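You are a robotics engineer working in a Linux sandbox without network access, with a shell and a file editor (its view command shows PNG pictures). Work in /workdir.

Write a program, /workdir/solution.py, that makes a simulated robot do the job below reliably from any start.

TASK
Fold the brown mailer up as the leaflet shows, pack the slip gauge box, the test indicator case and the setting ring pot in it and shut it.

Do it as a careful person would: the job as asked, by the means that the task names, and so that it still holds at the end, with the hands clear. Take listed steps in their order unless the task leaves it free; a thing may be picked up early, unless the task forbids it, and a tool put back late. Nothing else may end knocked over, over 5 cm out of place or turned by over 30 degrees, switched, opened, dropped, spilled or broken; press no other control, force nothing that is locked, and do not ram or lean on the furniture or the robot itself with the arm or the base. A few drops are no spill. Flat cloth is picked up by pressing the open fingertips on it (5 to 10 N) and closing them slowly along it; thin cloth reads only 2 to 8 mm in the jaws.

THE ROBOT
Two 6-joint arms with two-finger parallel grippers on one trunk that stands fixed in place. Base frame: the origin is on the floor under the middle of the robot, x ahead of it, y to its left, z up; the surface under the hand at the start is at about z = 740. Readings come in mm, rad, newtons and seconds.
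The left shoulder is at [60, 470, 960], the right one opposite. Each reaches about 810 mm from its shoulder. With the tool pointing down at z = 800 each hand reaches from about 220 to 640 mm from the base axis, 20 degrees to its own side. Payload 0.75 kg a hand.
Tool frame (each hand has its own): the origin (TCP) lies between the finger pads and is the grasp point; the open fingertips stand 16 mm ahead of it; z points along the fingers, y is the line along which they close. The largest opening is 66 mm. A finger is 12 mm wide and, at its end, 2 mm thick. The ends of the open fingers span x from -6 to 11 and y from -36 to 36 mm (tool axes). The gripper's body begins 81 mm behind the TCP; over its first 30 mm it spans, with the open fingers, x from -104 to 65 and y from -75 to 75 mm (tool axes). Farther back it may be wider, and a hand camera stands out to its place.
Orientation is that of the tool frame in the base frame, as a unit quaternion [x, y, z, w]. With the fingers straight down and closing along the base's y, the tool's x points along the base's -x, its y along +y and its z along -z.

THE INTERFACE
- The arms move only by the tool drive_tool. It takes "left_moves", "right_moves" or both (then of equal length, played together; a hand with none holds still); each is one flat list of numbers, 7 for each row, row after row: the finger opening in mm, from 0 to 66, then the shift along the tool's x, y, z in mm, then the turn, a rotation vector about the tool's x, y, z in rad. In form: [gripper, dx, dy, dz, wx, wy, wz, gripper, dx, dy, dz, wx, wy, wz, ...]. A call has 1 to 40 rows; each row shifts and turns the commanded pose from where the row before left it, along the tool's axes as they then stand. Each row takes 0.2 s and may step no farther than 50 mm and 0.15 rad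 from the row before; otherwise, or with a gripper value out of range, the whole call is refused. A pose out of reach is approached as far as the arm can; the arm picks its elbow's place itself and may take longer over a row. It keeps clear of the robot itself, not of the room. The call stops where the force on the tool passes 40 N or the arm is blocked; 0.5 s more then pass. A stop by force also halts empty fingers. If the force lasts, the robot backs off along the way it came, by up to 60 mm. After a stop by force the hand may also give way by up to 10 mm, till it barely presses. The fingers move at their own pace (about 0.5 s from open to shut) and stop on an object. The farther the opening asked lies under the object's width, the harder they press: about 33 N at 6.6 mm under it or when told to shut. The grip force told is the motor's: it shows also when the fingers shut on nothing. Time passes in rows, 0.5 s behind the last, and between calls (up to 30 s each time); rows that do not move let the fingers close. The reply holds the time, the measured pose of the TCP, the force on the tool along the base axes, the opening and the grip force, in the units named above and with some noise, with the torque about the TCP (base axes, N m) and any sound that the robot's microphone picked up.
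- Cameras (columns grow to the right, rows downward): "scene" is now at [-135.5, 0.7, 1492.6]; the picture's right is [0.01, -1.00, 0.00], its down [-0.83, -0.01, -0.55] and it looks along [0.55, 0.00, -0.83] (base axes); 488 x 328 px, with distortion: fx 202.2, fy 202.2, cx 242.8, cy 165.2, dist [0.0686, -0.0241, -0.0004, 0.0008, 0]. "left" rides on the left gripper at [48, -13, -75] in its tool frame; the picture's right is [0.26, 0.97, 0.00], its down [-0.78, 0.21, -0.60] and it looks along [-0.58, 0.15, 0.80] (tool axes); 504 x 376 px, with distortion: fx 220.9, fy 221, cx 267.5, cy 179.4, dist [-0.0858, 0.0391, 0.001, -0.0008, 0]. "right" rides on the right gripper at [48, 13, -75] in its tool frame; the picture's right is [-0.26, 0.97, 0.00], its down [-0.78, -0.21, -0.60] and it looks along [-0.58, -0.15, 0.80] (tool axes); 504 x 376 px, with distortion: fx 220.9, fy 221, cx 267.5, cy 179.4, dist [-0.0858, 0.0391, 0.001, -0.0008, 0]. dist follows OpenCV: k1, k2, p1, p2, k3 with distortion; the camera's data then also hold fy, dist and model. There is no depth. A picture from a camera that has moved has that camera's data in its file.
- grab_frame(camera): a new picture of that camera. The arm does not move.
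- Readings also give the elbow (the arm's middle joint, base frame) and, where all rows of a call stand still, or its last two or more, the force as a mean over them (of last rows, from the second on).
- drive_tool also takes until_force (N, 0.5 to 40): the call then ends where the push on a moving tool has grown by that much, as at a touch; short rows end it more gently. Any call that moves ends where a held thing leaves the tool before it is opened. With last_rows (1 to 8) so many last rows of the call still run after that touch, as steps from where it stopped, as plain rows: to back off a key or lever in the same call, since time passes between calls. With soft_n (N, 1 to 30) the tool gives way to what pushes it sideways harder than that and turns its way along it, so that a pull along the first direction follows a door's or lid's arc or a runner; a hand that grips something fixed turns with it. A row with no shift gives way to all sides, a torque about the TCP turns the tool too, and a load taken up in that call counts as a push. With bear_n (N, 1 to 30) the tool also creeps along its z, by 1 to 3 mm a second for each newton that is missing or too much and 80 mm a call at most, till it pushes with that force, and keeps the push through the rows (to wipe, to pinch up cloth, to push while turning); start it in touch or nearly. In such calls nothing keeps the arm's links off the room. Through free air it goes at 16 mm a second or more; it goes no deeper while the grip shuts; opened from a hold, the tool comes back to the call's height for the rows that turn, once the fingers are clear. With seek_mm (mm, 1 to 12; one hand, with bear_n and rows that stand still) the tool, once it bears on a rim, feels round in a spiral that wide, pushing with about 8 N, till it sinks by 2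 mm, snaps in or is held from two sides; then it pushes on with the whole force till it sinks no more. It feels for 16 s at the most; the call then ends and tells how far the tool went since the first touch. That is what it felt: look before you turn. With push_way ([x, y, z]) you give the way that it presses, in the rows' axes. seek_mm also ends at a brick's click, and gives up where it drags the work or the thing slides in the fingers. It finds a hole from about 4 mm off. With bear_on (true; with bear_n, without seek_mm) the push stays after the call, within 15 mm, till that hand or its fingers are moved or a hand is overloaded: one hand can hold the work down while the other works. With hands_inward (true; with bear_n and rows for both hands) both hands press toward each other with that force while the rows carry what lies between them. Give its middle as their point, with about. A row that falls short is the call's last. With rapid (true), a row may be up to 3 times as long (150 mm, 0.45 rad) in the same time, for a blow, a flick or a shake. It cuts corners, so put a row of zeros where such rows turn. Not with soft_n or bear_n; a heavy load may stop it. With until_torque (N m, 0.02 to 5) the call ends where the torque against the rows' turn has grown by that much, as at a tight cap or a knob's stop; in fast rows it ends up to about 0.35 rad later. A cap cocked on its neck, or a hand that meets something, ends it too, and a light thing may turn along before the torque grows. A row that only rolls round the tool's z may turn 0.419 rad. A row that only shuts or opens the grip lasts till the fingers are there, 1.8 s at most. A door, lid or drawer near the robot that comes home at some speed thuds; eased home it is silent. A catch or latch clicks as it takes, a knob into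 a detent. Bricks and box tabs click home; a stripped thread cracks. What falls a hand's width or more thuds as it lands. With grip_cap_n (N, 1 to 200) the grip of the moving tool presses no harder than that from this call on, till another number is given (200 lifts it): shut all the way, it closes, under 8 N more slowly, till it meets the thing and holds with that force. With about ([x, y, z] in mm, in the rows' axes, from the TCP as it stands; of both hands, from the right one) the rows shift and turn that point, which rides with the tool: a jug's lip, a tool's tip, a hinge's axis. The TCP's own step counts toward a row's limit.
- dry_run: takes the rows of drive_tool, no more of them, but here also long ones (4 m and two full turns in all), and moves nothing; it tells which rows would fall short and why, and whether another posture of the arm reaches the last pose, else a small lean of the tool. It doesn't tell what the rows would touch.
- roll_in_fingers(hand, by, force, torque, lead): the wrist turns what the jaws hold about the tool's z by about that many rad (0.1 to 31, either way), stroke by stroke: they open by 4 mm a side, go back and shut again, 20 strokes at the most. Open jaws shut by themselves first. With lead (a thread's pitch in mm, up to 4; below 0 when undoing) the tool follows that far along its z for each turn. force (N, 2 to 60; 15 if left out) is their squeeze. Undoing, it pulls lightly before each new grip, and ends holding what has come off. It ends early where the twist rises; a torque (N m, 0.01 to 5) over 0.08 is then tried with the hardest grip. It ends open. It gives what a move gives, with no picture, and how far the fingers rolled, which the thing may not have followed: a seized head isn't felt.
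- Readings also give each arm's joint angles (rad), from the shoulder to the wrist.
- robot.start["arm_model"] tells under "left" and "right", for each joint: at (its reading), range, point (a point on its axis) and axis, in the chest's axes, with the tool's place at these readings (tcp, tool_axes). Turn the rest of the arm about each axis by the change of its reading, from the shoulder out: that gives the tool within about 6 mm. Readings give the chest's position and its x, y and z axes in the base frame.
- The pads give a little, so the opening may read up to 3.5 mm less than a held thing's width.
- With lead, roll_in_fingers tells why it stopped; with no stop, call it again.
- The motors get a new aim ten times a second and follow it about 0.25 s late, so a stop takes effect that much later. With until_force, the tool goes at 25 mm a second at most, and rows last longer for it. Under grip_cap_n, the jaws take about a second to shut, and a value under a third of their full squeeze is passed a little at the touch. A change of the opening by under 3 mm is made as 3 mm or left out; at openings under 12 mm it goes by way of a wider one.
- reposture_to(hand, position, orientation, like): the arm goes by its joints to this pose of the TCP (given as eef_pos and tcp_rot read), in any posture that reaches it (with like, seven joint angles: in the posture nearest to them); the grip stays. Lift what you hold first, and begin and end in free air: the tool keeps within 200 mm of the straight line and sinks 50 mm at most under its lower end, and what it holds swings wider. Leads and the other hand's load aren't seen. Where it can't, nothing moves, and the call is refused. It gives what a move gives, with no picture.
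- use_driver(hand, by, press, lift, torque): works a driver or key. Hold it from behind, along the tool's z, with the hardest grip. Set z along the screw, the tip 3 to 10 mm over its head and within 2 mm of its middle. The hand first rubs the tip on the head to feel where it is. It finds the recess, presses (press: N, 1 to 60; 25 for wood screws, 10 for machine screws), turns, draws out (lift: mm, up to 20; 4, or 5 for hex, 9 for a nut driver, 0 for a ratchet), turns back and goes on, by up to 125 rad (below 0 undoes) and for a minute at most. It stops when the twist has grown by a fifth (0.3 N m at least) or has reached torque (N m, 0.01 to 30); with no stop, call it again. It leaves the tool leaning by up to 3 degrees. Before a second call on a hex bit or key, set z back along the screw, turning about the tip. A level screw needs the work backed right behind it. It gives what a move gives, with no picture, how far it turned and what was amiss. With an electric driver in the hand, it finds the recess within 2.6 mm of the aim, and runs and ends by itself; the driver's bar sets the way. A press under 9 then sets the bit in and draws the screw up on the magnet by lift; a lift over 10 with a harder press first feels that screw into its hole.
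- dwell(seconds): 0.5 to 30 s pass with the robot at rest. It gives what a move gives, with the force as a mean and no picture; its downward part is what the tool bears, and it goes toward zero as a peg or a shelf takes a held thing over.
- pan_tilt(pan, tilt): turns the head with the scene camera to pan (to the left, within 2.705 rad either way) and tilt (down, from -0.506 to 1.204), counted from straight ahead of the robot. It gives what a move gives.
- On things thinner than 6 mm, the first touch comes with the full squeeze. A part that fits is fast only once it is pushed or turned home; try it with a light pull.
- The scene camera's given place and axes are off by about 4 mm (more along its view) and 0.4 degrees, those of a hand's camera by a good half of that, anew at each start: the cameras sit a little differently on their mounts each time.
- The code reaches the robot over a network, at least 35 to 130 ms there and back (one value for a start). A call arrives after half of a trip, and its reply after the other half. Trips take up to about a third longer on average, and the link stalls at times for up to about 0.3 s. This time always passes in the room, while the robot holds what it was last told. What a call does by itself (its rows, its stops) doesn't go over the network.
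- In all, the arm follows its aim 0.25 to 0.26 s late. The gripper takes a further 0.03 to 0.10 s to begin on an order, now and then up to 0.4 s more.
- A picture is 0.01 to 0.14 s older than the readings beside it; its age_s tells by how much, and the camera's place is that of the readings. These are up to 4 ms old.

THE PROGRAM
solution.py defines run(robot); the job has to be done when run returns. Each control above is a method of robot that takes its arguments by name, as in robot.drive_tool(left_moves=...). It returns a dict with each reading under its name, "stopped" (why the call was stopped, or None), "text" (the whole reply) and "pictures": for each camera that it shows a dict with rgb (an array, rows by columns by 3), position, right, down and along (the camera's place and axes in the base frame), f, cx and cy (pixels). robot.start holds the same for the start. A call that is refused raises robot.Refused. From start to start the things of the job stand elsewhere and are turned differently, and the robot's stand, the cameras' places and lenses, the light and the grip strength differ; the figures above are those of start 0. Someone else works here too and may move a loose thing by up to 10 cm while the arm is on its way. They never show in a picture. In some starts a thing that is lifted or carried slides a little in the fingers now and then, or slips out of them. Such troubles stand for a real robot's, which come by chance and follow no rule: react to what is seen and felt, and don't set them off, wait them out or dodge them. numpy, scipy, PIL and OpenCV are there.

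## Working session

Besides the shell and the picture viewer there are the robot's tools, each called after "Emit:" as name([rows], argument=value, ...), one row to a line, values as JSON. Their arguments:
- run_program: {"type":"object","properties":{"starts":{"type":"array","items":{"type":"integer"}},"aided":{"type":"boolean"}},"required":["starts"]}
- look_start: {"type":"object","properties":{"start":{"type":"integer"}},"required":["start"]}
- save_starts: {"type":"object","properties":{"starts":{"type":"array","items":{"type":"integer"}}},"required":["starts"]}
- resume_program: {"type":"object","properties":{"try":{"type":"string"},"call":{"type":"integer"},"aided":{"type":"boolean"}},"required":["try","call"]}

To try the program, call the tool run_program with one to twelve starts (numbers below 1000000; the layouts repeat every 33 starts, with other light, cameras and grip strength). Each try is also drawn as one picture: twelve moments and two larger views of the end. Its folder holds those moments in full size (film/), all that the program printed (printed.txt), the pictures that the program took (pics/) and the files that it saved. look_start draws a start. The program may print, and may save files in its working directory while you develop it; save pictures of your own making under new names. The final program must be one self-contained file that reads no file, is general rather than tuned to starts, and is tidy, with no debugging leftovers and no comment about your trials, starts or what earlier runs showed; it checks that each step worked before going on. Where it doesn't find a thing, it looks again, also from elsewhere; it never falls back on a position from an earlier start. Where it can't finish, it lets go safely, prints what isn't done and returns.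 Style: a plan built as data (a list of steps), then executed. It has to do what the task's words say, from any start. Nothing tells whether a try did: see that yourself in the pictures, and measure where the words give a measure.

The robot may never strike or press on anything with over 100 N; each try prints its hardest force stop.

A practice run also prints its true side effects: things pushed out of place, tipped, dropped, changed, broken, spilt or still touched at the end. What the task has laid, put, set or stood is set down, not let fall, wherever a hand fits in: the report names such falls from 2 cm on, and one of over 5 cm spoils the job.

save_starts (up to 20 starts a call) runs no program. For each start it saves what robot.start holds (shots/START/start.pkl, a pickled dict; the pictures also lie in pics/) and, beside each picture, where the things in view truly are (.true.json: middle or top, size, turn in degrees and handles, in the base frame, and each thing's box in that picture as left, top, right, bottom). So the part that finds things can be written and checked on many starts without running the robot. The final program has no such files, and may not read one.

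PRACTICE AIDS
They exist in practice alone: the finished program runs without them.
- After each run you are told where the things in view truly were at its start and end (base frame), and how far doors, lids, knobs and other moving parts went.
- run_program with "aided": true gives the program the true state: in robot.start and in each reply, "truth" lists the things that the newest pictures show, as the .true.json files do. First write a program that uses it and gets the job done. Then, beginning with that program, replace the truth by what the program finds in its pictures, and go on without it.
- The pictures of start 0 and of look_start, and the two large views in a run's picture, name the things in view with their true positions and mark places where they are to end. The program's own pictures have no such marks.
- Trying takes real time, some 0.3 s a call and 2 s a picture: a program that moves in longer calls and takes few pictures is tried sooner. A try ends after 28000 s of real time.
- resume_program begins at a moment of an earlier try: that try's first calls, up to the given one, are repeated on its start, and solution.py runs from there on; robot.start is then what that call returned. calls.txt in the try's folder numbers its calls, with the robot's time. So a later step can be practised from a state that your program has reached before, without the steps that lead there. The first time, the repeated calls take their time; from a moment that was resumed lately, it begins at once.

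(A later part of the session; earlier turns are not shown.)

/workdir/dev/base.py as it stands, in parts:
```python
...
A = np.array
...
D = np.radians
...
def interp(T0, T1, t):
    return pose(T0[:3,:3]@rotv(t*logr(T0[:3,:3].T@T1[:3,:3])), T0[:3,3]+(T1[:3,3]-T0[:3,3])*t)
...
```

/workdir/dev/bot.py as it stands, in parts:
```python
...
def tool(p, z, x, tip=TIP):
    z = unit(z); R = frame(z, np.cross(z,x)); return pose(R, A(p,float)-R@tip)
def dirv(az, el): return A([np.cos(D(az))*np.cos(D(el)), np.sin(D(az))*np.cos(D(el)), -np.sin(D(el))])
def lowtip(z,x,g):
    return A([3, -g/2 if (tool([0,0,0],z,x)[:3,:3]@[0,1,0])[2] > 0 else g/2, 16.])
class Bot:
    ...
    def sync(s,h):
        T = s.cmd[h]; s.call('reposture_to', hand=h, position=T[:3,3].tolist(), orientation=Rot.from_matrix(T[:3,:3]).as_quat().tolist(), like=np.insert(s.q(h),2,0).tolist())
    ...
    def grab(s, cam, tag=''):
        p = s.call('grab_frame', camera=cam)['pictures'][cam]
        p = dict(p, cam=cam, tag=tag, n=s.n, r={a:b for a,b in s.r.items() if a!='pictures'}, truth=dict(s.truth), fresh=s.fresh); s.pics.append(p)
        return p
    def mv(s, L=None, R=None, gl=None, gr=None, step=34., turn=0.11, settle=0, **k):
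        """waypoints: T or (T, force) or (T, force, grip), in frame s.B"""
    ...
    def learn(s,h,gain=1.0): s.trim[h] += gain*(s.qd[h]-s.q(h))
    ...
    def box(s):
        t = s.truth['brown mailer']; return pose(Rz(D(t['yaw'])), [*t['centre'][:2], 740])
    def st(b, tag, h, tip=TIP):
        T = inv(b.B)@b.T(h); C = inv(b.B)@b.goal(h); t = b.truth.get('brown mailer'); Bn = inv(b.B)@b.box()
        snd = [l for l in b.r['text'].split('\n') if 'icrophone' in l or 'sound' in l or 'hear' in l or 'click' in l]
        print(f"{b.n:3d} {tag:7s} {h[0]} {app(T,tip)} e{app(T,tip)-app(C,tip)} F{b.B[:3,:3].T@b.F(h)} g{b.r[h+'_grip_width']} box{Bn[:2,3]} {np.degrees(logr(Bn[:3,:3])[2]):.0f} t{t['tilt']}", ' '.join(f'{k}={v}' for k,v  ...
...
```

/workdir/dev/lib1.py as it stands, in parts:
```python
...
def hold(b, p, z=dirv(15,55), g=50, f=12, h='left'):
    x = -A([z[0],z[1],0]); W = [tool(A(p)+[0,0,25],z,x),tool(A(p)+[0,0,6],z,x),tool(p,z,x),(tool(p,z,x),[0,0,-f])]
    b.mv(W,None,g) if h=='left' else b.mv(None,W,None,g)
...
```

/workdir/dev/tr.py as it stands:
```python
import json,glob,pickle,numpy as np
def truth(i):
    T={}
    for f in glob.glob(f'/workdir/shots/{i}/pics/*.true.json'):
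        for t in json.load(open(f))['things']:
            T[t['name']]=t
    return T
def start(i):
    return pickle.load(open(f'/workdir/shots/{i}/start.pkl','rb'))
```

```bash
cd /workdir; cat dev/base.py; cat dev/bot.py; cat dev/lib1.py; cat dev/cal24.py; cat dev/e9.py; cat dev/mk.sh dev/pr.sh
```

```text
import numpy as np, cv2, pickle, time
from scipy.spatial.transform import Rotation as Rot
np.set_printoptions(precision=1, suppress=True, linewidth=170)
A = np.array
def unit(v):
    v = A(v, float); return v/np.linalg.norm(v)
def rotv(v): return Rot.from_rotvec(v).as_matrix()
def logr(R): return Rot.from_matrix(R).as_rotvec()
def Rx(a): return rotv([a,0,0])
def Ry(a): return rotv([0,a,0])
def Rz(a): return rotv([0,0,a])
def pose(R=None, p=(0,0,0)):
    T = np.eye(4)
    if R is not None: T[:3,:3] = R
    T[:3,3] = p; return T
def inv(T): return pose(T[:3,:3].T, -T[:3,:3].T@T[:3,3])
def app(T, P): return A(P,float)@T[:3,:3].T + T[:3,3]
def frame(z, y):
    z = unit(z); y = A(y,float); y = unit(y - z*(y@z)); return np.column_stack([np.cross(y,z), y, z])
D = np.radians
SIDE = {'left': 1, 'right': -1}
QLO = A([-3.05,-1.815,0.035,-3.05,-1.83,-3.05]); QHI = A([3.05,1.22,3.106,3.05,2.199,3.05])
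def chain(hand, q):
    s = SIDE[hand]
    T1 = pose(Rz(-s*q[0]), (60, 470*s, 960))
    T2 = T1@pose(Ry(q[1]))
    T3 = T2@pose(Ry(q[2]), (59.55, 0, 300))
    T4 = T3@pose(Rz(-s*q[3]), (0,0,200))
    T5 = T4@pose(Ry(q[4]), (0,0,100))
    T6 = T5@pose(Rz(-s*q[5]), (0,0,199.7))
    return [T1,T2,T3,T4,T5,T6]
def fk(hand, q): return chain(hand,q)[-1]
def ik(hand, T, near=None):
    s = SIDE[hand]
    w = T[:3,3] - 199.7*T[:3,2] - A([60,470*s,960])
    yaw = np.arctan2(w[1], w[0]); r = np.hypot(w[0], w[1]); d = np.hypot(r, w[2])
    a, b = np.hypot(59.55,300), 300.
    c = (d*d-a*a-b*b)/(2*a*b)
    if abs(c) > 1: return None
    e = np.arccos(c); off = np.arctan2(59.55,300)
    q2 = np.arctan2(r, w[2]) - np.arctan2(b*np.sin(e), a+b*np.cos(e)) - off
    q3 = e + off
    M = (Rz(yaw)@Ry(q2+q3)).T@T[:3,:3]
    out = []
    for sg in (1,-1):
        q5 = sg*np.arccos(np.clip(M[2,2],-1,1))
        q4 = np.arctan2(sg*M[1,2], sg*M[0,2]); q6 = np.arctan2(sg*M[2,1], -sg*M[2,0])
        out.append(A([-s*yaw, q2, q3, -s*q4, q5, -s*q6]))
    if near is None: return out[0]
    return min(out, key=lambda q: np.abs(q-near).sum())
def qof(r, hand): return np.delete(A(r[hand+'_joint angles'],float), 2)
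def Tof(r, hand): return pose(Rot.from_quat(r[hand+'_tcp_rot']).as_matrix(), r[hand+'_eef_pos'])
def interp(T0, T1, t):
    return pose(T0[:3,:3]@rotv(t*logr(T0[:3,:3].T@T1[:3,:3])), T0[:3,3]+(T1[:3,3]-T0[:3,3])*t)
def look_at(hand, eye, target, up):
    """tool pose that puts the hand camera at eye looking at target; up = direction for the picture's 'down'"""
    s = SIDE[hand]
    C = pose(np.column_stack([[0.26*s,0.97,0],[-0.78,0.21*s,-0.6],[-0.58,0.15*s,0.8]]), (48,-13*s,-75))
    u,_,vt = np.linalg.svd(C[:3,:3]); C[:3,:3] = u@vt
    return pose(frame(A(target,float)-eye, up), eye)@inv(C)
def camT(p):
    u,_,vt = np.linalg.svd(np.column_stack([p['right'],p['down'],p['along']])); return pose(u@vt, p['position'])
def project(p, Pc):
    z = np.maximum(Pc[...,2], 1e-3); x = Pc[...,0]/z; y = Pc[...,1]/z; k1,k2,p1,p2,k3 = p['dist']
    r2 = np.minimum(x*x+y*y, 4); g = 1+r2*(k1+r2*(k2+r2*k3))
    return np.stack([p['f']*(x*g+2*p1*x*y+p2*(r2+2*x*x))+p['cx'], p['fy']*(y*g+p1*(r2+2*y*y)+2*p2*x*y)+p['cy']], -1)
MASS = [0,0.79,0.32,0.41,0.11,0.85]; COM = [(0,0,0),(20,0,200),(0,0,105),(0,0,50),(0,0,45),(-15,0,-100)]
def axes(h, Ts):
    s = SIDE[h]; return A([-s*Ts[0][:3,2],Ts[1][:3,1],Ts[2][:3,1],-s*Ts[3][:3,2],Ts[4][:3,1],-s*Ts[5][:3,2]])
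def grav(h,q):
    Ts = chain(h,q); ax = axes(h,Ts); mc = A([m*app(T,c) for m,T,c in zip(MASS,Ts,COM)])
    M = np.cumsum(MASS[::-1])[::-1]; S = np.cumsum(mc[::-1],0)[::-1]-M[:,None]*A([T[:3,3] for T in Ts])
    return (np.cross(S/1000,[0,0,-9.81])*ax).sum(1)
def lag(h,q,s):
    G = grav(h,q)
    return (A([1.0,0,8,0,0,1.0])+A([0,2.3,0,10,8,40])*G - s*(A([1.7,5,6.4,3.8,4,2.2])+A([0,1.1,0,0,0,0])*np.abs(G)))/1000
def give(h,q,f):
    Ts = chain(h,q); p = app(Ts[-1],TIP); J = np.cross(axes(h,Ts),(p-A([t[:3,3] for t in Ts]))/1000)
    return A([15,3.3,3.8,10,7,40])/1000*(J@f)
TIP = A([3,0,16.])
def tool(p, z, x, tip=TIP):
    z = unit(z); R = frame(z, np.cross(z,x)); return pose(R, A(p,float)-R@tip)
def dirv(az, el): return A([np.cos(D(az))*np.cos(D(el)), np.sin(D(az))*np.cos(D(el)), -np.sin(D(el))])
def lowtip(z,x,g):
    return A([3, -g/2 if (tool([0,0,0],z,x)[:3,:3]@[0,1,0])[2] > 0 else g/2, 16.])
class Bot:
    def __init__(s, robot):
        s.robot = robot; s.r = robot.start; s.log = []; s.n = 0; s.off = OFF; s.B = B0
        s.g = {h: float(np.clip(s.r[h+'_grip_width'],0,66)) for h in SIDE}
        s.truth = {}; s.note(s.r); s.pics = []
        s.s = {h: np.zeros(6) for h in SIDE}; s.trim = {h: np.zeros(6) for h in SIDE}
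        s.qd = {h: s.q(h) for h in SIDE}; s.qv = dict(s.qd); s.f = {h: np.zeros(3) for h in SIDE}; s.cmd = {h: fk(h,s.qd[h]-lag(h,s.qd[h],0)) for h in SIDE}
    def sync(s,h):
        T = s.cmd[h]; s.call('reposture_to', hand=h, position=T[:3,3].tolist(), orientation=Rot.from_matrix(T[:3,:3]).as_quat().tolist(), like=np.insert(s.q(h),2,0).tolist())
    def note(s, r):
        for t in r.get('truth') or []: s.truth[t['name'].replace('brown mailer ','')] = t
        s.fresh = [t['name'].replace('brown mailer ','') for t in r.get('truth') or []]
    def q(s,h):
        q = qof(s.r,h); T = fk(h,q); T[:3,3] = s.r[h+'_eef_pos']; q2 = ik(h,T,q)
        return q if q2 is None or np.abs(q2-q).max()>0.006 else q2
    def T(s,h): return fk(h,s.q(h)+s.off[h])
    def goal(s,h): return fk(h,s.qd[h]+s.off[h])
    def F(s,h): return A(s.r.get(h+'_mean force', s.r[h+'_wrist_force']))
    def call(s, name, **k):
        r = getattr(s.robot, name)(**k); s.n += 1; s.note(r)
        if 'left_eef_pos' in r: s.r = r
        s.log.append((s.n, name, k, {a:b for a,b in r.items() if a!='pictures'}, {h:s.cmd[h].copy() for h in SIDE}))
        return r
    def grab(s, cam, tag=''):
        p = s.call('grab_frame', camera=cam)['pictures'][cam]
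        p = dict(p, cam=cam, tag=tag, n=s.n, r={a:b for a,b in s.r.items() if a!='pictures'}, truth=dict(s.truth), fresh=s.fresh); s.pics.append(p)
        return p
    def mv(s, L=None, R=None, gl=None, gr=None, step=34., turn=0.11, settle=0, **k):
        """waypoints: T or (T, force) or (T, force, grip), in frame s.B"""
        for h,g in (('left',gl),('right',gr)):
            if g is not None: s.g[h] = g
        paths = {}
        for h,Ws in (('left',L),('right',R)):
            if Ws is None: continue
            paths[h] = []; g = s.g[h]
            for w in (Ws if isinstance(Ws,list) else [Ws]):
                w = w if isinstance(w,tuple) else (w,(0,0,0))
                if len(w)>2: g = w[2]
                paths[h].append((s.B@w[0], s.B[:3,:3]@A(w[1],float), g))
        n = max(len(p) for p in paths.values()); rows = {h: [] for h in paths}; cur = {h: (s.goal(h),s.f[h],s.g[h]) for h in paths}; ends = {h: [] for h in paths}
        for h in paths: paths[h] += [paths[h][-1]]*(n-len(paths[h]))
        for i in range(n):
            m = 1
            for h in paths:
                d = inv(cur[h][0])@paths[h][i][0]
                m = max(m, int(np.ceil(np.linalg.norm(d[:3,3])/step-1e-6)), int(np.ceil(np.linalg.norm(logr(d[:3,:3]))/turn-1e-6)), int(np.ceil(np.linalg.norm(cur[h][1]-paths[h][i][1])/4-1e-6)))
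            for h in paths:
                for j in range(m):
                    t = (j+1)/m; T = interp(cur[h][0], paths[h][i][0], t); f = cur[h][1]*(1-t)+paths[h][i][1]*t; s.g[h] = cur[h][2]*(1-t)+paths[h][i][2]*t
                    q = ik(h,T,s.qd[h])
                    if q is None: raise RuntimeError('unreachable %s %s'%(h,T[:3,3]))
                    q = q-s.off[h]
                    if (q<QLO).any() or (q>QHI).any(): raise RuntimeError('limit %s %s'%(h,np.round(q,2).tolist()))
                    qv = q+give(h,q,f); s.s[h] = np.clip(s.s[h]+(qv-s.qv[h])/0.002,-1,1); s.qd[h] = q; s.qv[h] = qv; s.f[h] = f
                    Tc = fk(h, qv-lag(h,q,s.s[h])+s.trim[h]); d = inv(s.cmd[h])@Tc; s.cmd[h] = Tc
                    rows[h].append([s.g[h], *d[:3,3], *logr(d[:3,:3])]); ends[h].append(Tc)
                cur[h] = paths[h][i]
        for h in paths:
            rows[h] += [[s.g[h],0,0,0,0,0,0]]*settle; ends[h] += [s.cmd[h]]*settle
        N = len(next(iter(rows.values())))
        for i in range(0, N, 40):
            for h in paths: s.cmd[h] = ends[h][min(i+40,N)-1]
            r = s.call('drive_tool', **{h+'_moves': [float(x) for row in rows[h][i:i+40] for x in row] for h in paths}, **k)
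            for l in r['text'].split('\n'):
                if 'out of reach' in l: raise RuntimeError(l)
            if r['stopped']:
                if 'until_force' not in k: raise RuntimeError(r['stopped'][:200])
                for h in paths: s.qv[h] = s.qd[h] = s.q(h); s.cmd[h] = fk(h,s.qd[h]); s.s[h] *= 0; s.f[h] = np.zeros(3)
                break
        return r
    def learn(s,h,gain=1.0): s.trim[h] += gain*(s.qd[h]-s.q(h))
    def ang(s): return {''.join(w[0] for w in n.split())+('t' if n=='lid' else ''): (round(t['now']) if abs(t['now'])>5 else t['now']) for n,t in s.truth.items() if 'now' in t and abs(t['now'])>0.25 and n in s.fresh}
    def box(s):
        t = s.truth['brown mailer']; return pose(Rz(D(t['yaw'])), [*t['centre'][:2], 740])
    def st(b, tag, h, tip=TIP):
        T = inv(b.B)@b.T(h); C = inv(b.B)@b.goal(h); t = b.truth.get('brown mailer'); Bn = inv(b.B)@b.box()
        snd = [l for l in b.r['text'].split('\n') if 'icrophone' in l or 'sound' in l or 'hear' in l or 'click' in l]
        print(f"{b.n:3d} {tag:7s} {h[0]} {app(T,tip)} e{app(T,tip)-app(C,tip)} F{b.B[:3,:3].T@b.F(h)} g{b.r[h+'_grip_width']} box{Bn[:2,3]} {np.degrees(logr(Bn[:3,:3])[2]):.0f} t{t['tilt']}", ' '.join(f'{k}={v}' for k,v in b.ang().items()), snd or '')
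    def save(s): pickle.dump(dict(log=s.log, pics=s.pics), open('log.pkl','wb'))
def run(robot):
    b = Bot(robot)
    try: main(b)
    except RuntimeError as e: print('ERR',e)
    finally:
        b.save(); print('\n'*3+' '*2500)
def hinge(p, ax, a):
    R = rotv(unit(ax)*D(a)); return pose(R, A(p,float)-R@A(p,float))
BACK = lambda a: hinge((0,56.5,1.5),(1,0,0),a)
FRONT = lambda a: hinge((0,-56.5,1.5),(-1,0,0),a)
def hold(b, p, z=dirv(15,55), g=50, f=12, h='left'):
    x = -A([z[0],z[1],0]); W = [tool(A(p)+[0,0,25],z,x),tool(A(p)+[0,0,6],z,x),tool(p,z,x),(tool(p,z,x),[0,0,-f])]
    b.mv(W,None,g) if h=='left' else b.mv(None,W,None,g)
def rel(b,h,d):
    T = inv(b.B)@b.goal(h); return pose(None,d)@T
def pry(b,h,H,out,r,top,P=6,g=40,tilt=5,x=None,every=20):
    """friction lift: H point on hinge, out = horizontal direction to the edge"""
    out = A(out,float); up = A([0,0,1.]); z = -up*np.cos(D(tilt))-out*np.sin(D(tilt)); low = lowtip(z,x,g)
    M = (lambda T,**k: b.mv(T,None,g,None,**k)) if h=='left' else (lambda T,**k: b.mv(None,T,None,g,**k))
    d = lambda a: out*np.cos(D(a))+up*np.sin(D(a)); R = lambda r,a,dz=0: tool(A(H)+r*d(a)+up*dz,z,x,low)
    M([R(r+10,0,60),R(r+8,0,20),R(r+4,0,5)],step=20); b.st('near',h,low); b.learn(h)
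    M([R(r+3,0),(R(r+3,0),-3*up),(R(r,0),-P*out-3*up)],step=3); b.st('push',h,low)
    for a0 in range(0,top,every):
        M([(R(r,a,0.5),-P*d(a)) for a in range(a0+2,min(a0+every,top)+1,2)]); b.st(f'a{min(a0+every,top)}',h,low)
    M([R(r+4,top),R(r+20,top)],step=6); b.st('off',h,low)
OFF = {'left': D(A([0,0.75,-1.09,-0.64,1.55,0.09])), 'right': D(A([0.52,0.12,-0.02,-1.1,-0.35,-2.35]))}
B0 = pose(Rz(D(-87.3)),[348,-95.7,740])
def main(b):
    b.sync('left'); b.sync('right'); b.grab('right'); b.B = b.box(); h='right'
    z = dirv(90,85); x = [1,0,0]; g = 40; low = lowtip(z,x,g); Lz = dirv(5,55)
    b.mv(tool([0,25,100],Lz,-dirv(5,0)),tool([30,-125,100],z,x,low),50,g); b.grab('right')
    hold(b,[0,25,3.5],Lz,f=20); b.st('hold','left'); b.B = b.box(); H = tool([0,25,3.5],Lz,-dirv(5,0))
    up = A([0,0,1.]); d = lambda a: A([0,-np.cos(D(a)),np.sin(D(a))]); R = lambda r,a,dz=0: tool(A([25,-56.5,dz])+r*d(a),z,x,low)
    b.mv(None,[R(61,0,20),R(57,0,5)],step=20); b.st('near',h,low); b.learn(h)
    b.mv(None,[R(56,0),(R(56,0),-3*up)],step=3); b.st('down',h,low)
    for P in (3,6,9):
        b.mv((H,[0,-P*0.6,-20]),(R(53.1,0),-P*d(0)-3*up),step=3); b.st(f'push{P}',h,low)
    b.st('hold','left')
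    b.mv(None,(R(53.1,0),-P*d(0))); b.st('unl',h,low)
    for a in [1,2,3,4,6,8,10,12,15,18,21,25,30,40,50]:
        b.mv(None,(R(53.1,a),-P*d(a)),step=2); b.st(f'a{a}',h,low)
#!/bin/bash
cd /workdir; cat dev/base.py dev/bot.py "$@" > solution.py; python3 -m py_compile solution.py
#!/bin/bash
d=$(ls -d /workdir/runs/* | tail -1); echo $d; grep -v '^ *$' $d/printed.txt | cut -c1-${1:-220}
```

View /workdir/start0/pics/000_scene.png

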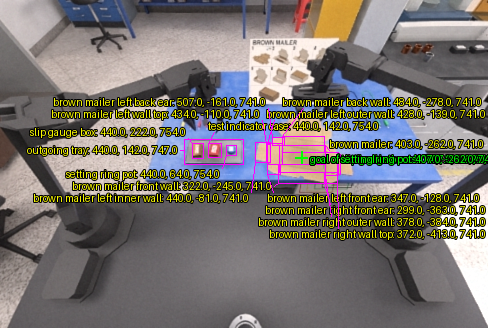

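```bash
cd /workdir; ls runs/021_start24 runs/021_start24/film runs/021_start24/pics; ls runs/002_start1/pics; cat shots/24/pics/*scene*.true.json | head -150; ls /tmp/*.png /tmp/*.py
```

```text
runs/021_start24:
calls.txt
film
film.png
log.pkl
pics
printed.txt
solution.py

runs/021_start24/film:
00_8s.png
01_16s.png
02_16s.png
03_22s.png
04_22s.png
05_27s.png
06_27s.png
07_32s.png
08_32s.png
09_38s.png
10_38s.png
11_41s.png

runs/021_start24/pics:
013_right.json
013_right.png
016_right.json
016_right.png
000_left.json
000_left.png
000_right.json
000_right.png
000_scene.json
000_scene.png
{"time_s": 0.0, "things": [{"name": "brown mailer", "centre": [348.0, -96.0, 741.0], "size": [196.0, 113.0, 3.0], "yaw": -87.0, "tilt": 0, "foot_top_z": [740.0, 743.0], "box": [247, 178, 291, 199]}, {"name": "slip gauge box", "centre": [553.0, 241.0, 754.0], "size": [72.0, 42.0, 20.0], "yaw": -89.0, "tilt": 0, "foot_top_z": [744.0, 764.0], "box": [196, 148, 211, 157]}, {"name": "brown mailer inside", "top": [352.0, -96.0, 743.0], "size": [152.0, 86.0], "yaw": -87.0}, {"name": "test indicator case", "centre": [473.0, 246.0, 754.0], "size": [68.0, 46.0, 21.0], "yaw": -98.0, "tilt": 0, "foot_top_z": [744.0, 765.0], "box": [192, 158, 208, 168]}, {"name": "setting ring pot", "centre": [395.0, 250.0, 754.0], "size": [42.0, 42.0, 21.0], "yaw": -93.0, "tilt": 0, "foot_top_z": [744.0, 765.0], "box": [191, 172, 201, 180]}, {"name": "outgoing tray", "centre": [473.0, 246.0, 747.0], "size": [140.0, 260.0, 14.0], "yaw": -93.0, "tilt": 0, "foot_top_z": [740.0, 754.0], "box": [179, 145, 218, 187]}, {"name": "red banana plug", "centre": [552.0, 345.0, 746.0], "size": [12.0, 12.0, 46.0], "yaw": -90.0, "tilt": 90, "foot_top_z": [740.0, 752.0]}, {"name": "red banana plug", "centre": [552.0, 385.0, 746.0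], "size": [12.0, 12.0, 46.0], "yaw": -90.0, "tilt": 90, "foot_top_z": [740.0, 752.0]}, {"name": "yellow banana plug", "centre": [552.0, 430.0, 746.0], "size": [12.0, 12.0, 46.0], "yaw": -90.0, "tilt": 90, "foot_top_z": [740.0, 752.0]}, {"name": "brown mailer front wall", "centre": [265.0, -99.0, 741.0], "moves": "turns", "axis": [-0.04, 1.0, 0.0], "pivot": [291.0, -98.0, 741.0], "now": 0.0, "shut_open": [90.0, 0.0], "box": [248, 198, 293, 210]}, {"name": "brown mailer left front ear", "centre": [261.0, 20.0, 741.0], "handles": [[264.0, 40.0, 741.0]], "moves": "turns", "axis": [1.0, 0.04, 0.0], "pivot": [260.0, -5.0, 741.0], "now": -0.0, "shut_open": [90.0, 0.0], "box": [236, 199, 248, 209]}, {"name": "brown mailer left outer wall", "centre": [342.0, 29.0, 741.0], "moves": "turns", "axis": [1.0, 0.04, 0.0], "pivot": [343.0, 2.0, 741.0], "now": -0.0, "shut_open": [90.0, 0.0], "box": [235, 178, 248, 199]}, {"name": "brown mailer left inner wall", "centre": [340.0, 88.0, 741.0], "handles": [[339.0, 106.0, 741.0]], "moves": "turns", "axis": [1.0, 0.04, 0.0], "pivot": [341.0, 62.0, 741.0], "now": 0.0, "shut_open": [90.0, 0.0], "box": [222, 179, 235, 198]}, {"name": "brown mailer left wall top", "centre": [341.0, 59.0, 741.0], "moves": "turns", "axis": [1.0, 0.04, 0.0], "pivot": [341.0, 55.0, 741.0], "now": 0.0, "shut_open": [90.0, 0.0], "box": [234, 179, 236, 198]}, {"name": "brown mailer right front ear", "centre": [272.0, -219.0, 741.0], "handles": [[276.0, -238.0, 741.0]], "moves": "turns", "axis": [-1.0, -0.04, 0.0], "pivot": [268.0, -194.0, 741.0], "now": -0.0, "shut_open": [90.0, 0.0], "box": [290, 199, 304, 210]}, {"name": "brown mailer back wall", "centre": [431.0, -92.0, 741.0], "moves": "turns", "axis": [0.04, -1.0, 0.0], "pivot": [404.0, -93.0, 741.0], "now": -0.0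, "shut_open": [90.0, 0.0], "box": [247, 169, 286, 178]}]}/tmp/a.png
/tmp/avg.png
/tmp/b.png
/tmp/c.py
/tmp/g.py
/tmp/k.py
/tmp/k2.py
/tmp/k3.py
/tmp/l.py
/tmp/m.png
/tmp/t.py
/tmp/tab.py
/tmp/top.py
```

```bash
cd /workdir; ls -la pics /tmp/*.png; cat dev/mont.py; cat dev/flat.py; cat /tmp/top.py
```

```text
-rw-r--r-- 1 agent agent 1859830 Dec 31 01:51 /tmp/a.png
-rw-r--r-- 1 agent agent 1979553 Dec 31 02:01 /tmp/avg.png
-rw-r--r-- 1 agent agent 5391618 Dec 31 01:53 /tmp/b.png
-rw-r--r-- 1 agent agent  621688 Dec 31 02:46 /tmp/m.png

pics:
total 8
drwxr-xr-x 2 agent agent 4096 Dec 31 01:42 .
drwxr-xr-x 8 agent agent 4096 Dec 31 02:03 ..
#!/usr/bin/env python3
"""mont.py RUN [cols] [scale] [sel...] : montage of a run's pictures -> /tmp/m.png"""
import sys,pickle,glob,cv2,numpy as np
run=sorted(glob.glob('/workdir/runs/*'))[-1] if sys.argv[1]=='-' else glob.glob(f'/workdir/runs/{sys.argv[1]}*')[0]
cols=int(sys.argv[2]) if len(sys.argv)>2 else 3
sc=float(sys.argv[3]) if len(sys.argv)>3 else 1
P=pickle.load(open(run+'/log.pkl','rb'))['pics']
idx=list(range(len(P)))
if len(sys.argv)>4:
    idx=[]
    for a in sys.argv[4:]:
        if a in('left','right','scene'): idx+=[i for i,p in enumerate(P) if p['cam']==a]
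        elif ':' in a: idx+=eval(f'list(range(len(P)))[{a}]')
        else: idx.append(int(a)%len(P))
ims=[]
for i in idx:
    p=P[i]; im=np.ascontiguousarray(p['rgb'][:,:,::-1])
    if p['cam']=='scene':
        h,w=im.shape[:2]; im=im[h//2-66:h//2+66,w//2-88:w//2+88] if not p.get('full') else im
    else: im=cv2.rotate(im,cv2.ROTATE_180)
    im=cv2.resize(im,(int(504*sc),int(376*sc)),interpolation=cv2.INTER_CUBIC if sc>=1 else cv2.INTER_AREA)
    cv2.putText(im,f"{i} #{p['n']} {p['cam'][0]} {p['tag']}",(3,16),0,0.55,(0,255,255),2); ims.append(im)
while len(ims)%cols: ims.append(ims[0]*0)
cv2.imwrite('/tmp/m.png',np.vstack([np.hstack(ims[i:i+cols]) for i in range(0,len(ims),cols)]))
from scipy.ndimage import map_coordinates
HALF = [(0,-99.3),(4,-100),(7.4,-102.5),(9.6,-106),(10.5,-109.6),(95,-109.6),None,(95,-108),(123,-105.2),(146.4,-92),(146.4,-62),None,(153,-54),(208.5,-51.1),(208.5,-40),None,(208.5,-19),(208.5,19),None,(208.5,40),(208.5,51.1),(153,54),None,(146.4,62),(146.4,92),(123,105.2),(99,107.5),None,(99,115.7),(106,121.4),(114,130),(122,142),(130.5,158),(130.5,197.5),(88,212),None,(82,222),(82,246),(80.5,253),(76.5,259.5),(70.5,263.7),(63,265),(0,265)]
def edge_points(step=5):
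    segs = [(A(a,float),A(b,float)) for a,b in zip(HALF,HALF[1:]) if a and b]
    for y in (-30,30):
        q = [(89.0,y-12.2),(89.0,y+12.2),(93.6,y+12.2),(93.6,y-12.2)]
        segs += [(A(q[i]),A(q[(i+1)%4])) for i in range(4)]
    P,N = [],[]
    for a,b in segs:
        L = np.linalg.norm(b-a); n = max(1,int(L/step)); d = (b-a)/L
        for t in (np.arange(n)+0.5)/n:
            p = a+(b-a)*t
            for s in (1,-1): P.append([s*p[0],p[1],3]); N.append([s*d[1],-d[0],0])
    return A(P),A(N)
EP,EN = edge_points()
def score(p):
    im = p['rgb'].astype(np.float32); g = im.sum(2)/3
    return (im[...,0]-im[...,2]), g
def fit_flat(p, T, P=None, N=None, verbose=False):
    """T: blank -> camera"""
    if P is None: P,N = EP,EN
    s,g = score(p); s = cv2.GaussianBlur(s,(0,0),0.7); H,W = s.shape
    hi = np.percentile(s[s>20],60) if (s>20).any() else 50
    for rng in (28,22,16,12,8,6,4,3,3,3):
        eye = inv(T)[:3,3]; Q = P.copy(); near = ((eye-P)*N).sum(1)>0; Q[near,2] = 0.0
        C = app(T,Q); uv = project(p,C); tg = np.cross([0,0,1],N)
        t2 = project(p,app(T,Q+tg))-uv; n2 = np.c_[t2[:,1],-t2[:,0]]; n2 /= np.linalg.norm(n2,axis=1)[:,None]+1e-9
        n2 *= np.sign(((project(p,app(T,Q+N))-uv)*n2).sum(1))[:,None]
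        k = np.arange(-rng-3,rng+3.01,0.5); S = uv[:,None]+n2[:,None]*k[None,:,None]
        v = map_coordinates(s,[S[...,1],S[...,0]],order=1,cval=np.nan); gv = map_coordinates(g,[S[...,1],S[...,0]],order=1,cval=0)
        d = v[:,:-8]-v[:,8:]; good = (v[:,:-8]>0.5*hi)&(v[:,8:]<-10)&(gv[:,8:]>55)
        d1 = v[:,3:-5]-v[:,5:-3]; kk = k[4:-4]
        w = np.where(good,np.nan_to_num(d1),0)*np.exp(-0.5*(kk/rng)**2); j = w.argmax(1); i = np.arange(len(P))
        ok = (w[i,j]>0)&(C[:,2]>20)&(np.abs(C[:,:2]).max(1)<1.5*C[:,2])
        ww = np.maximum(np.nan_to_num(d1),0)**2*(np.abs(kk[None]-kk[j][:,None])<=2.01); off = (ww*kk).sum(1)/(ww.sum(1)+1e-9)
        if ok.sum()<20: return None
        cols = [project(p,C+np.eye(3)[a]*0.1)-uv for a in range(3)]+[project(p,C+np.cross(np.eye(3)[a],C)*1e-3)-uv for a in range(3)]
        J = np.stack([(c*n2).sum(1) for c in cols],-1)[ok]*[10,10,10,1e3,1e3,1e3]; r = off[ok]; x = np.zeros(6)
        for it in range(8):
            e = r-J@x; wt = 1/(1+(e/max(0.6,rng/4))**2)
            Hh = J.T@(J*wt[:,None]); x = np.linalg.solve(Hh+np.diag([1,1,1,1e4,1e4,1e4])*rng*0.003, J.T@(wt*r))
        T = pose(rotv(x[3:]),x[:3])@T
    return dict(T=T,n=int(ok.sum()),rms=float(np.median(np.abs(r-J@x))),H=Hh,ok=ok,off=off,uv=uv)
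import sys; sys.path.insert(0,'/workdir/dev')
from tr import *; from base import *
ims=[]
for i in range(33):
    p=start(i)['pictures']['scene']; Tc=inv(camT(p))
    X,Y=np.meshgrid(np.arange(950,150,-4.),np.arange(750,-750,-4.),indexing='ij')
    uv=project(p,app(Tc,np.stack([X,Y,X*0+740],-1))).astype(np.float32)
    im=cv2.remap(np.ascontiguousarray(p['rgb'][...,::-1]),uv[...,0],uv[...,1],cv2.INTER_CUBIC)
    for x in (240,400,560,720): cv2.line(im,(0,(950-x)//4),(6,(950-x)//4),(0,255,255))
    cv2.drawMarker(im,(187,(950-400)//4),(0,0,255),0,8)
    cv2.putText(im,str(i),(8,14),0,0.5,(0,255,255),1); ims.append(im)
ims+= [ims[0]*0]*3
cv2.imwrite('/tmp/m.png',np.vstack([np.hstack(ims[i:i+4]) for i in range(0,36,4)]))
```

View /workdir/runs/021_start24/film.png

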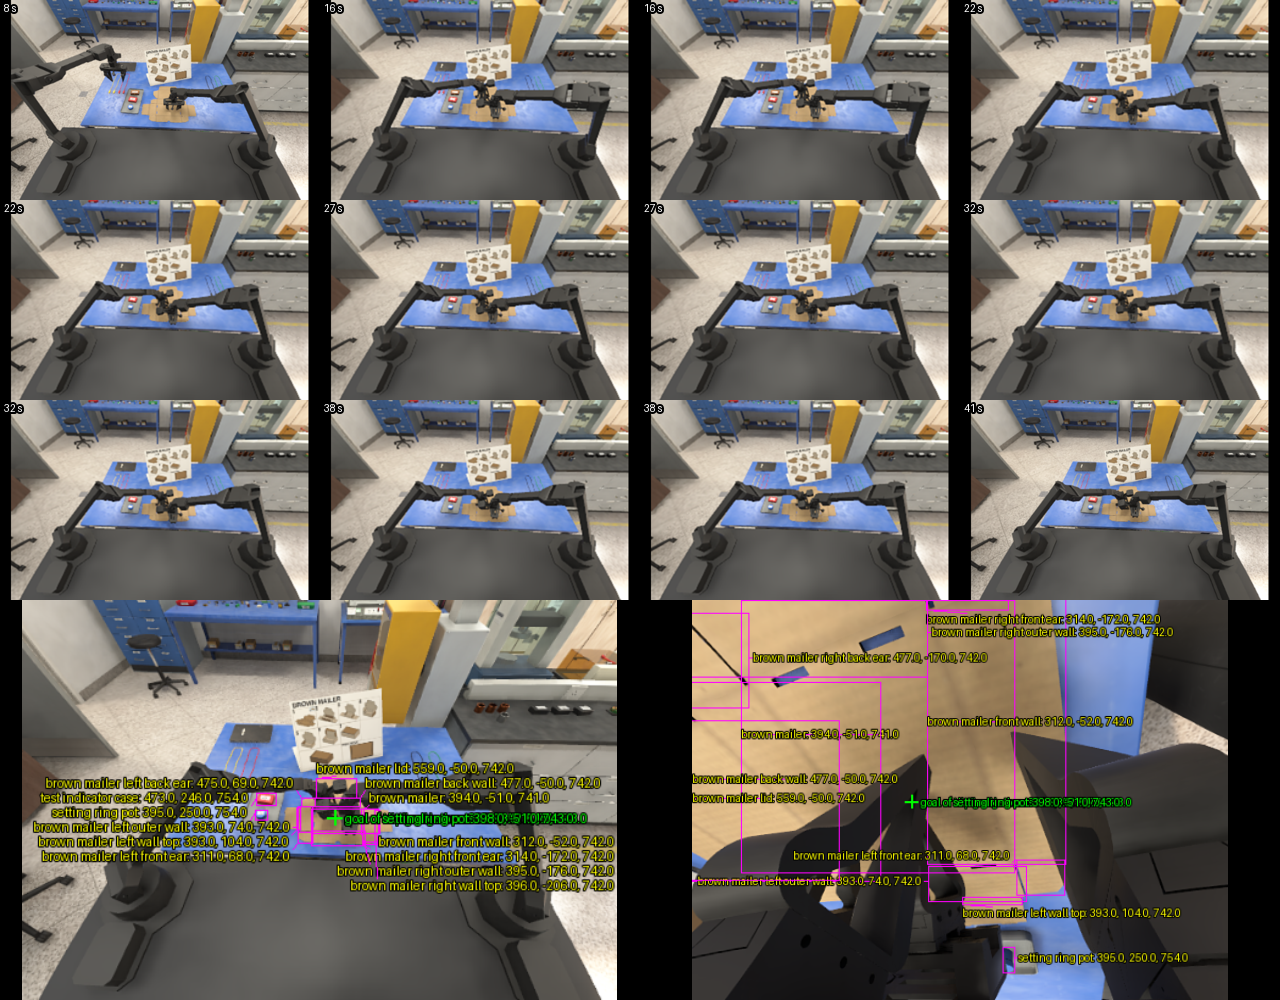

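```bash
cd /workdir; cat runs/021_start24/calls.txt | cut -c1-100 | head -24; dev/pr.sh 170
```

```text
1 1.3 s reposture_to
2 2.2 s reposture_to
3 5.0 s drive_tool
4 5.2 s grab_frame
5 6.4 s drive_tool
6 8.3 s drive_tool
7 10.1 s drive_tool
8 11.0 s reposture_to
9 11.8 s reposture_to
10 11.9 s grab_frame
11 15.8 s drive_tool
12 15.9 s grab_frame
13 18.6 s drive_tool
14 20.4 s drive_tool
15 21.7 s drive_tool
16 22.5 s drive_tool
17 23.4 s drive_tool
18 24.2 s drive_tool
19 25.1 s drive_tool
20 25.9 s drive_tool
21 26.8 s drive_tool
22 27.6 s drive_tool
23 28.4 s drive_tool
24 29.3 s drive_tool
/workdir/runs/021_start24
  6 hold    l [ 1.  25.7  5. ] e[1.  0.7 1.5] F[ 4.   4.4 20.9] g49.9 box[0. 0.] 0 t0  
  7 near    r [  24.1 -113.2    4.4] e[-0.9  0.3 -0.6] F[ 2.8 -2.3  1.7] g40.2 box[0. 0.] 0 t0  
  8 down    r [  24.4 -112.4    0.4] e[-0.6  0.1  0.4] F[-0.5 -0.6  7.8] g39.8 box[0. 0.] 0 t0  
  9 push3   r [  24.1 -111.5    0.2] e[-0.9 -1.9  0.2] F[ 3.1 -6.   5.9] g41.0 box[0. 0.] 0 t0  
 10 push6   r [  25.  -107.9    0.1] e[-0.   1.7  0.1] F[ 1.4 -5.5  2.6] g41.3 box[0. 0.] 0 t0  
 11 push9   r [  25.  -107.4    0.1] e[0.  2.2 0.1] F[ 1.2 -9.1  1.8] g42.1 box[0. 0.] 0 t0  
 11 hold    l [ 1.  25.8  5. ] e[1.  0.8 1.5] F[ 4.2  9.6 22.6] g49.9 box[0. 0.] 0 t0  
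 12 unl     r [  24.9 -107.4    0.4] e[-0.1  2.2  0.4] F[ 0.8 -8.4 -2.6] g41.7 box[0. 0.] 0 t0 fw=0.3 
 13 a1      r [  25.1 -107.1    0.8] e[ 0.1  2.5 -0.1] F[-1.  -7.9 -3.3] g42.1 box[0. 0.] 0 t0 fw=0.6 
 14 a2      r [  25.1 -107.     1.2] e[ 0.1  2.6 -0.7] F[-3.9 -6.9 -4. ] g42.1 box[0. 0.] 0 t0 fw=1.1 
 15 a3      r [  25.  -107.1    2. ] e[-0.   2.5 -0.8] F[-1.3 -7.6 -3.6] g42.1 box[0. 0.] 0 t0 fw=1.9 
 16 a4      r [  25.  -107.1    2.3] e[-0.   2.4 -1.4] F[-2.9 -6.5 -3.9] g42.1 box[0. 0.] 0 t0 fw=2.3 
 17 a6      r [  25.3 -107.3    5.3] e[ 0.3  2.  -0.3] F[-3.8 -6.6 -4.5] g41.3 box[0. 0.] 0 t0 fw=5 
 18 a8      r [  25.1 -107.7    6.1] e[ 0.1  1.4 -1.3] F[-2.4 -5.3 -4.5] g41.7 box[0. 0.] 1 t0 fw=6 
 19 a10     r [  25.  -107.4    7.5] e[ 0.   1.4 -1.7] F[-3.6 -5.5 -5. ] g41.7 box[0. 0.] 1 t0 fw=8 
 20 a12     r [  25.1 -107.2    8.3] e[ 0.1  1.2 -2.8] F[-3.2 -5.9 -4.7] g41.3 box[0. 0.] 1 t0 fw=8 
 21 a15     r [  25.6 -106.9   10.4] e[ 0.6  0.9 -3.4] F[-2.  -6.6 -3.9] g41.7 box[0. 0.] 1 t0 fw=10 
 22 a18     r [ 36.9 -83.2  17.2] e[11.9 23.8  0.8] F[-0.7 -0.1 -2.8] g40.2 box[0. 0.] 1 t0  
 23 a21     r [ 36.8 -83.4  19.6] e[11.8 22.6  0.5] F[-0.4 -0.1 -2.2] g40.2 box[0. 0.] 1 t0  
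 24 a25     r [ 36.8 -83.2  22. ] e[11.8 21.4 -0.4] F[-0.7 -0.5 -2.6] g40.2 box[0. 0.] 1 t0  
 25 a30     r [ 36.1 -82.5  25.8] e[11.1 20.  -0.7] F[-0.8  0.3 -2.2] g40.2 box[0. 0.] 1 t0  
 26 a40     r [ 36.4 -80.8  32.1] e[11.4 16.4 -2. ] F[-0.6  0.1 -2.7] g40.2 box[0. 0.] 1 t0  
 27 a50     r [ 37.5 -80.2  35.4] e[12.5 10.5 -5.3] F[ 0.8 -0.5 -8. ] g40.2 box[0. 0.] 1 t0  
```

```bash
cd /workdir; cat > dev/e10.py <<'E'
def main(b):
    b.sync('left'); b.sync('right'); b.grab('right'); b.B = b.box(); h='right'
    z = dirv(90,85); x = [1,0,0]; g = 40; low = lowtip(z,x,g); Lz = dirv(5,55)
    b.mv(tool([0,25,100],Lz,-dirv(5,0)),tool([30,-125,100],z,x,low),50,g); b.grab('right')
    hold(b,[0,25,3.5],Lz,f=24); b.st('hold','left'); b.B = b.box(); H = tool([0,25,3.5],Lz,-dirv(5,0))
    up = A([0,0,1.]); d = lambda a: A([0,-np.cos(D(a)),np.sin(D(a))]); t = lambda a: d(a+90); R = lambda r,a,dz=0: tool(A([25,-56.5,dz])+r*d(a),z,x,low)
    b.mv(None,[R(61,0,20),R(57,0,5)],step=20); b.st('near',h,low); b.learn(h)
    b.mv(None,[R(56,0),(R(56,0),-3*up)],step=3); b.st('down',h,low)
    P=15
    b.mv([(H,[0,-P*0.8*k,-24]) for k in (.2,.5,1)],[(R(53.1,0),-P*k*d(0)-3*up) for k in (.2,.5,1)],step=3); b.st(f'push{P}',h,low)
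    b.st('hold','left')
    Pa = lambda a: P*np.interp(a,[0,20,40,60],[1,1,.4,.3]); Ta = lambda a: np.interp(a,[0,12,20,40],[0,4,4,2])
    for aa in ([0,4,8,12,16,20,25,30],[35,40,45,50,55,60]):
        b.mv([(H,[0,-Pa(a)*0.8*np.cos(D(a)),-24]) for a in aa],[(R(52.5,a),-Pa(a)*d(a)+Ta(a)*t(a)) for a in aa],step=6); b.st(f'a{aa[-1]}',h,low); b.st('hold','left')
    b.grab('right')
E
dev/mk.sh dev/cal24.py dev/lib1.py dev/e10.py
```

```text
(no output)
```

Emit:
resume_program(try="016_start24", call=7, aided=true)

```text
start 24: the program ran to its end; ended at 24 s after 9 calls; force stops 0; side effects: parcel is still touched; parcel front is still touched; picture: runs/022_start24/film.png
truly, at the start (base frame, mm): brown mailer middle [348.0, -96.0, 741.0], turned -87.0 degrees; slip gauge box middle [553.0, 241.0, 754.0], turned -89.0 degrees; brown mailer inside top [352.0, -96.0, 743.0], turned -87.0 degrees; test indicator case middle [473.0, 246.0, 754.0], turned -98.0 degrees; setting ring pot middle [395.0, 250.0, 754.0], turned -93.0 degrees; outgoing tray middle [473.0, 246.0, 747.0], turned -93.0 degrees; red banana plug middle [552.0, 345.0, 746.0], turned -90.0 degrees; red banana plug middle [552.0, 385.0, 746.0], turned -90.0 degrees; yellow banana plug middle [552.0, 430.0, 746.0], turned -90.0 degrees; brown mailer front wall middle [265.0, -99.0, 741.0], turned to 0.0 degrees (shut 90.0, open 0.0); brown mailer left front ear middle [261.0, 20.0, 741.0], turned to -0.0 degrees (shut 90.0, open 0.0); brown mailer left outer wall middle [342.0, 29.0, 741.0], turned to -0.0 degrees (shut 90.0, open 0.0); brown mailer left inner wall middle [340.0, 88.0, 741.0], turned to 0.0 degrees (shut 90.0, open 0.0); brown mailer left wall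 top middle [341.0, 59.0, 741.0], turned to 0.0 degrees (shut 90.0, open 0.0); brown mailer right front ear middle [272.0, -219.0, 741.0], turned to -0.0 degrees (shut 90.0, open 0.0); brown mailer back wall middle [431.0, -92.0, 741.0], turned to -0.0 degrees (shut 90.0, open 0.0)
truly, at the end (base frame, mm): brown mailer middle [394.0, -51.0, 741.0], turned -90.0 degrees; slip gauge box middle [553.0, 241.0, 754.0], turned -89.0 degrees; test indicator case middle [473.0, 246.0, 754.0], turned -98.0 degrees; setting ring pot middle [395.0, 250.0, 754.0], turned -93.0 degrees; brown mailer front wall middle [311.0, -51.0, 742.0], turned to 0.5 degrees (shut 90.0, open 0.0); brown mailer back wall middle [477.0, -50.0, 742.0], turned to 0.0 degrees (shut 90.0, open 0.0); brown mailer right front ear middle [313.0, -171.0, 742.0], turned to 0.0 degrees (shut 90.0, open 0.0); brown mailer left outer wall middle [393.0, 74.0, 742.0], turned to 0.0 degrees (shut 90.0, open 0.0); brown mailer left back ear middle [474.0, 70.0, 742.0], turned to 0.0 degrees (shut 90.0, open 0.0); brown mailer right outer wall middle [395.0, -176.0, 742.0], turned to 0.0 degrees (shut 90.0, open 0.0); brown mailer lid middle [558.0, -49.0, 742.0], turned to 0.0 degrees (shut 90.0, open 0.0); brown mailer left front ear middle [311.0, 68.0, 742.0], turned to 0.0 degrees (shut 90.0, open 0.0); brown mailer left wall top middle [393.0, 104.0, 742.0], turned to -0.0 degrees (shut 90.0, open 0.0); brown mailer left lid wing middle [559.0, 57.0, 742.0], turned to 0.0 degrees (shut 90.0, open 0.0); brown mailer right lid wing middle [560.0, -156.0, 742.0], turned to 0.0 degrees (shut 90.0, open 0.0); brown mailer left inner wall middle [392.0, 134.0, 742.0], turned to -0.0 degrees (shut 90.0, open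 0.0)
truly, parts that move: brown mailer front wall turns from 90 (shut) to 0 (open) degrees: 0 at the start, 0 to 0.5 on the way, 0.5 at the end; brown mailer left front ear turns from 90 (shut) to 0 (open) degrees: -0 at the start, -0 to -0 on the way, 0 at the end; brown mailer left outer wall turns from 90 (shut) to 0 (open) degrees: -0 at the start, -0 to -0 on the way, 0 at the end; brown mailer left inner wall turns from 90 (shut) to 0 (open) degrees: 0 at the start, 0 to 0 on the way, -0 at the end; brown mailer left wall top turns from 90 (shut) to 0 (open) degrees: 0 at the start, 0 to 0 on the way, -0 at the end; brown mailer right front ear turns from 90 (shut) to 0 (open) degrees: -0 at the start, -0 to -0 on the way, 0 at the end; brown mailer back wall turns from 90 (shut) to 0 (open) degrees: -0 at the start, -0 to -0 on the way, 0 at the end; brown mailer right outer wall turns from 90 (shut) to 0 (open) degrees: 0 at the start, 0 to 0 on the way, 0 at the end
```

```bash
cd /workdir; dev/pr.sh 200
```

```text
/workdir/runs/022_start24
  6 hold    l [ 1.3 24.7  4.9] e[ 1.3 -0.3  1.4] F[ 3.4  4.3 24.9] g49.9 box[0. 0.] 0 t0  
  7 near    r [  24.7 -113.7    4.1] e[-0.3 -0.2 -0.9] F[ 2.8 -2.3  1.7] g40.2 box[0. 0.] 0 t0  
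  8 down    r [  24.2 -112.     0.3] e[-0.8  0.5  0.3] F[-0.4 -0.7  4.8] g39.8 box[0. 0.] 0 t0  
ERR left hand out of reach, approached as far as the arm can: row 5 (row 5: the arm would meet the other arm; short by 13.0 mm and 0.017 rad)
```

```bash
cd /workdir; sed -i 's/z = dirv(90,85); x = \[1,0,0\]; g = 40; low = lowtip(z,x,g); Lz = dirv(5,55)/z = unit([-0.3,0.07,-1]); x = [1,0,0]; g = 30; low = lowtip(z,x,g)+[4,0,0]; Lz = dirv(5,48)/; s/P\*0.8/P*0.5/g; s/Pa(a)\*0.8/Pa(a)*0.5/; s/\[0,25,/[12,20,/g' dev/e10.py; dev/mk.sh dev/cal24.py dev/lib1.py dev/e10.py
```

```text
(no output)
```

Emit:
resume_program(try="016_start24", call=7, aided=true)

```text
start 24: the program ran to its end; ended at 28 s after 12 calls; force stops 0; side effects: parcel is still touched; picture: runs/023_start24/film.png
truly, at the start (base frame, mm): brown mailer middle [348.0, -96.0, 741.0], turned -87.0 degrees; slip gauge box middle [553.0, 241.0, 754.0], turned -89.0 degrees; brown mailer inside top [352.0, -96.0, 743.0], turned -87.0 degrees; test indicator case middle [473.0, 246.0, 754.0], turned -98.0 degrees; setting ring pot middle [395.0, 250.0, 754.0], turned -93.0 degrees; outgoing tray middle [473.0, 246.0, 747.0], turned -93.0 degrees; red banana plug middle [552.0, 345.0, 746.0], turned -90.0 degrees; red banana plug middle [552.0, 385.0, 746.0], turned -90.0 degrees; yellow banana plug middle [552.0, 430.0, 746.0], turned -90.0 degrees; brown mailer front wall middle [265.0, -99.0, 741.0], turned to 0.0 degrees (shut 90.0, open 0.0); brown mailer left front ear middle [261.0, 20.0, 741.0], turned to -0.0 degrees (shut 90.0, open 0.0); brown mailer left outer wall middle [342.0, 29.0, 741.0], turned to -0.0 degrees (shut 90.0, open 0.0); brown mailer left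 inner wall middle [340.0, 88.0, 741.0], turned to 0.0 degrees (shut 90.0, open 0.0); brown mailer left wall top middle [341.0, 59.0, 741.0], turned to 0.0 degrees (shut 90.0, open 0.0); brown mailer right front ear middle [272.0, -219.0, 741.0], turned to -0.0 degrees (shut 90.0, open 0.0); brown mailer back wall middle [431.0, -92.0, 741.0], turned to -0.0 degrees (shut 90.0, open 0.0)
truly, at the end (base frame, mm): brown mailer middle [394.0, -51.0, 741.0], turned -89.0 degrees; slip gauge box middle [553.0, 241.0, 754.0], turned -89.0 degrees; brown mailer inside top [398.0, -51.0, 743.0], turned -89.0 degrees; test indicator case middle [473.0, 246.0, 754.0], turned -98.0 degrees; setting ring pot middle [395.0, 250.0, 754.0], turned -93.0 degrees; brown mailer back wall middle [477.0, -51.0, 742.0], turned to 0.0 degrees (shut 90.0, open 0.0); brown mailer front wall middle [312.0, -52.0, 742.0], turned to 0.2 degrees (shut 90.0, open 0.0); brown mailer right front ear middle [314.0, -172.0, 742.0], turned to 0.0 degrees (shut 90.0, open 0.0); brown mailer right outer wall middle [395.0, -176.0, 742.0], turned to 0.0 degrees (shut 90.0, open 0.0); brown mailer left outer wall middle [393.0, 74.0, 742.0], turned to 0.0 degrees (shut 90.0, open 0.0); brown mailer left back ear middle [475.0, 69.0, 742.0], turned to 0.0 degrees (shut 90.0, open 0.0); brown mailer lid middle [559.0, -50.0, 742.0], turned to -0.0 degrees (shut 90.0, open 0.0); brown mailer right wall top middle [396.0, -206.0, 742.0], turned to 0.0 degrees (shut 90.0, open 0.0); brown mailer left front ear middle [311.0, 68.0, 742.0], turned to 0.0 degrees (shut 90.0, open 0.0); brown mailer left wall top middle [393.0, 104.0, 742.0], turned to 0.0 degrees (shut 90.0, open 0.0); brown mailer right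 inner wall middle [396.0, -235.0, 742.0], turned to 0.0 degrees (shut 90.0, open 0.0)
truly, parts that move: brown mailer front wall turns from 90 (shut) to 0 (open) degrees: 0 at the start, 0 to 0.6 on the way, 0.2 at the end; brown mailer left front ear turns from 90 (shut) to 0 (open) degrees: -0 at the start, -0 to -0 on the way, 0 at the end; brown mailer left outer wall turns from 90 (shut) to 0 (open) degrees: -0 at the start, -0 to -0 on the way, 0 at the end; brown mailer left inner wall turns from 90 (shut) to 0 (open) degrees: 0 at the start, 0 to 0 on the way, 0 at the end; brown mailer left wall top turns from 90 (shut) to 0 (open) degrees: 0 at the start, 0 to 0 on the way, 0 at the end; brown mailer right front ear turns from 90 (shut) to 0 (open) degrees: -0 at the start, -0 to -0 on the way, 0 at the end; brown mailer back wall turns from 90 (shut) to 0 (open) degrees: -0 at the start, -0 to -0 on the way, 0 at the end; brown mailer right outer wall turns from 90 (shut) to 0 (open) degrees: 0 at the start, 0 to 0 on the way, 0 at the end
```

```bash
cd /workdir; dev/pr.sh 200
```

```text
/workdir/runs/023_start24
  6 hold    l [13.5 19.3  5.6] e[ 1.5 -0.7  2.1] F[ 2.4  4.4 26.7] g49.9 box[0. 0.] 0 t0  
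  7 near    r [  24.6 -113.2    4.7] e[-0.4  0.3 -0.3] F[ 2.4 -2.3  1.8] g30.0 box[0. 0.] 0 t0  
  8 down    r [  24.2 -112.4    1.2] e[-0.8  0.1  1.2] F[ 0.2 -1.1  9.5] g30.0 box[0. 0.] 0 t0  
  9 push15  r [  24.3 -106.7    2.2] e[-0.7  2.9  2.2] F[ -2.  -15.1  -1.9] g33.5 box[0. 0.] 1 t0 fw=0.6 
  9 hold    l [13.5 19.3  5.6] e[ 1.5 -0.7  2.1] F[ 2.5 10.6 25.6] g49.9 box[0. 0.] 1 t0 fw=0.6 
 10 a30     r [ 37.6 -73.2  28.1] e[12.6 28.8  1.9] F[ 0.7  0.5 -2.3] g30.0 box[0. 0.] 1 t0  
 10 hold    l [13.4 19.2  5.7] e[ 1.4 -0.8  2.2] F[-2.1  3.  25.6] g49.9 box[0. 0.] 1 t0  
 11 a60     r [ 31.5 -73.   44.1] e[ 6.5  9.8 -1.3] F[ 0.4  0.3 -1.7] g30.0 box[0. 0.] 1 t0  
 11 hold    l [13.3 19.1  5.7] e[ 1.3 -0.9  2.2] F[ 2.2  1.6 19. ] g49.9 box[0. 0.] 1 t0  
```

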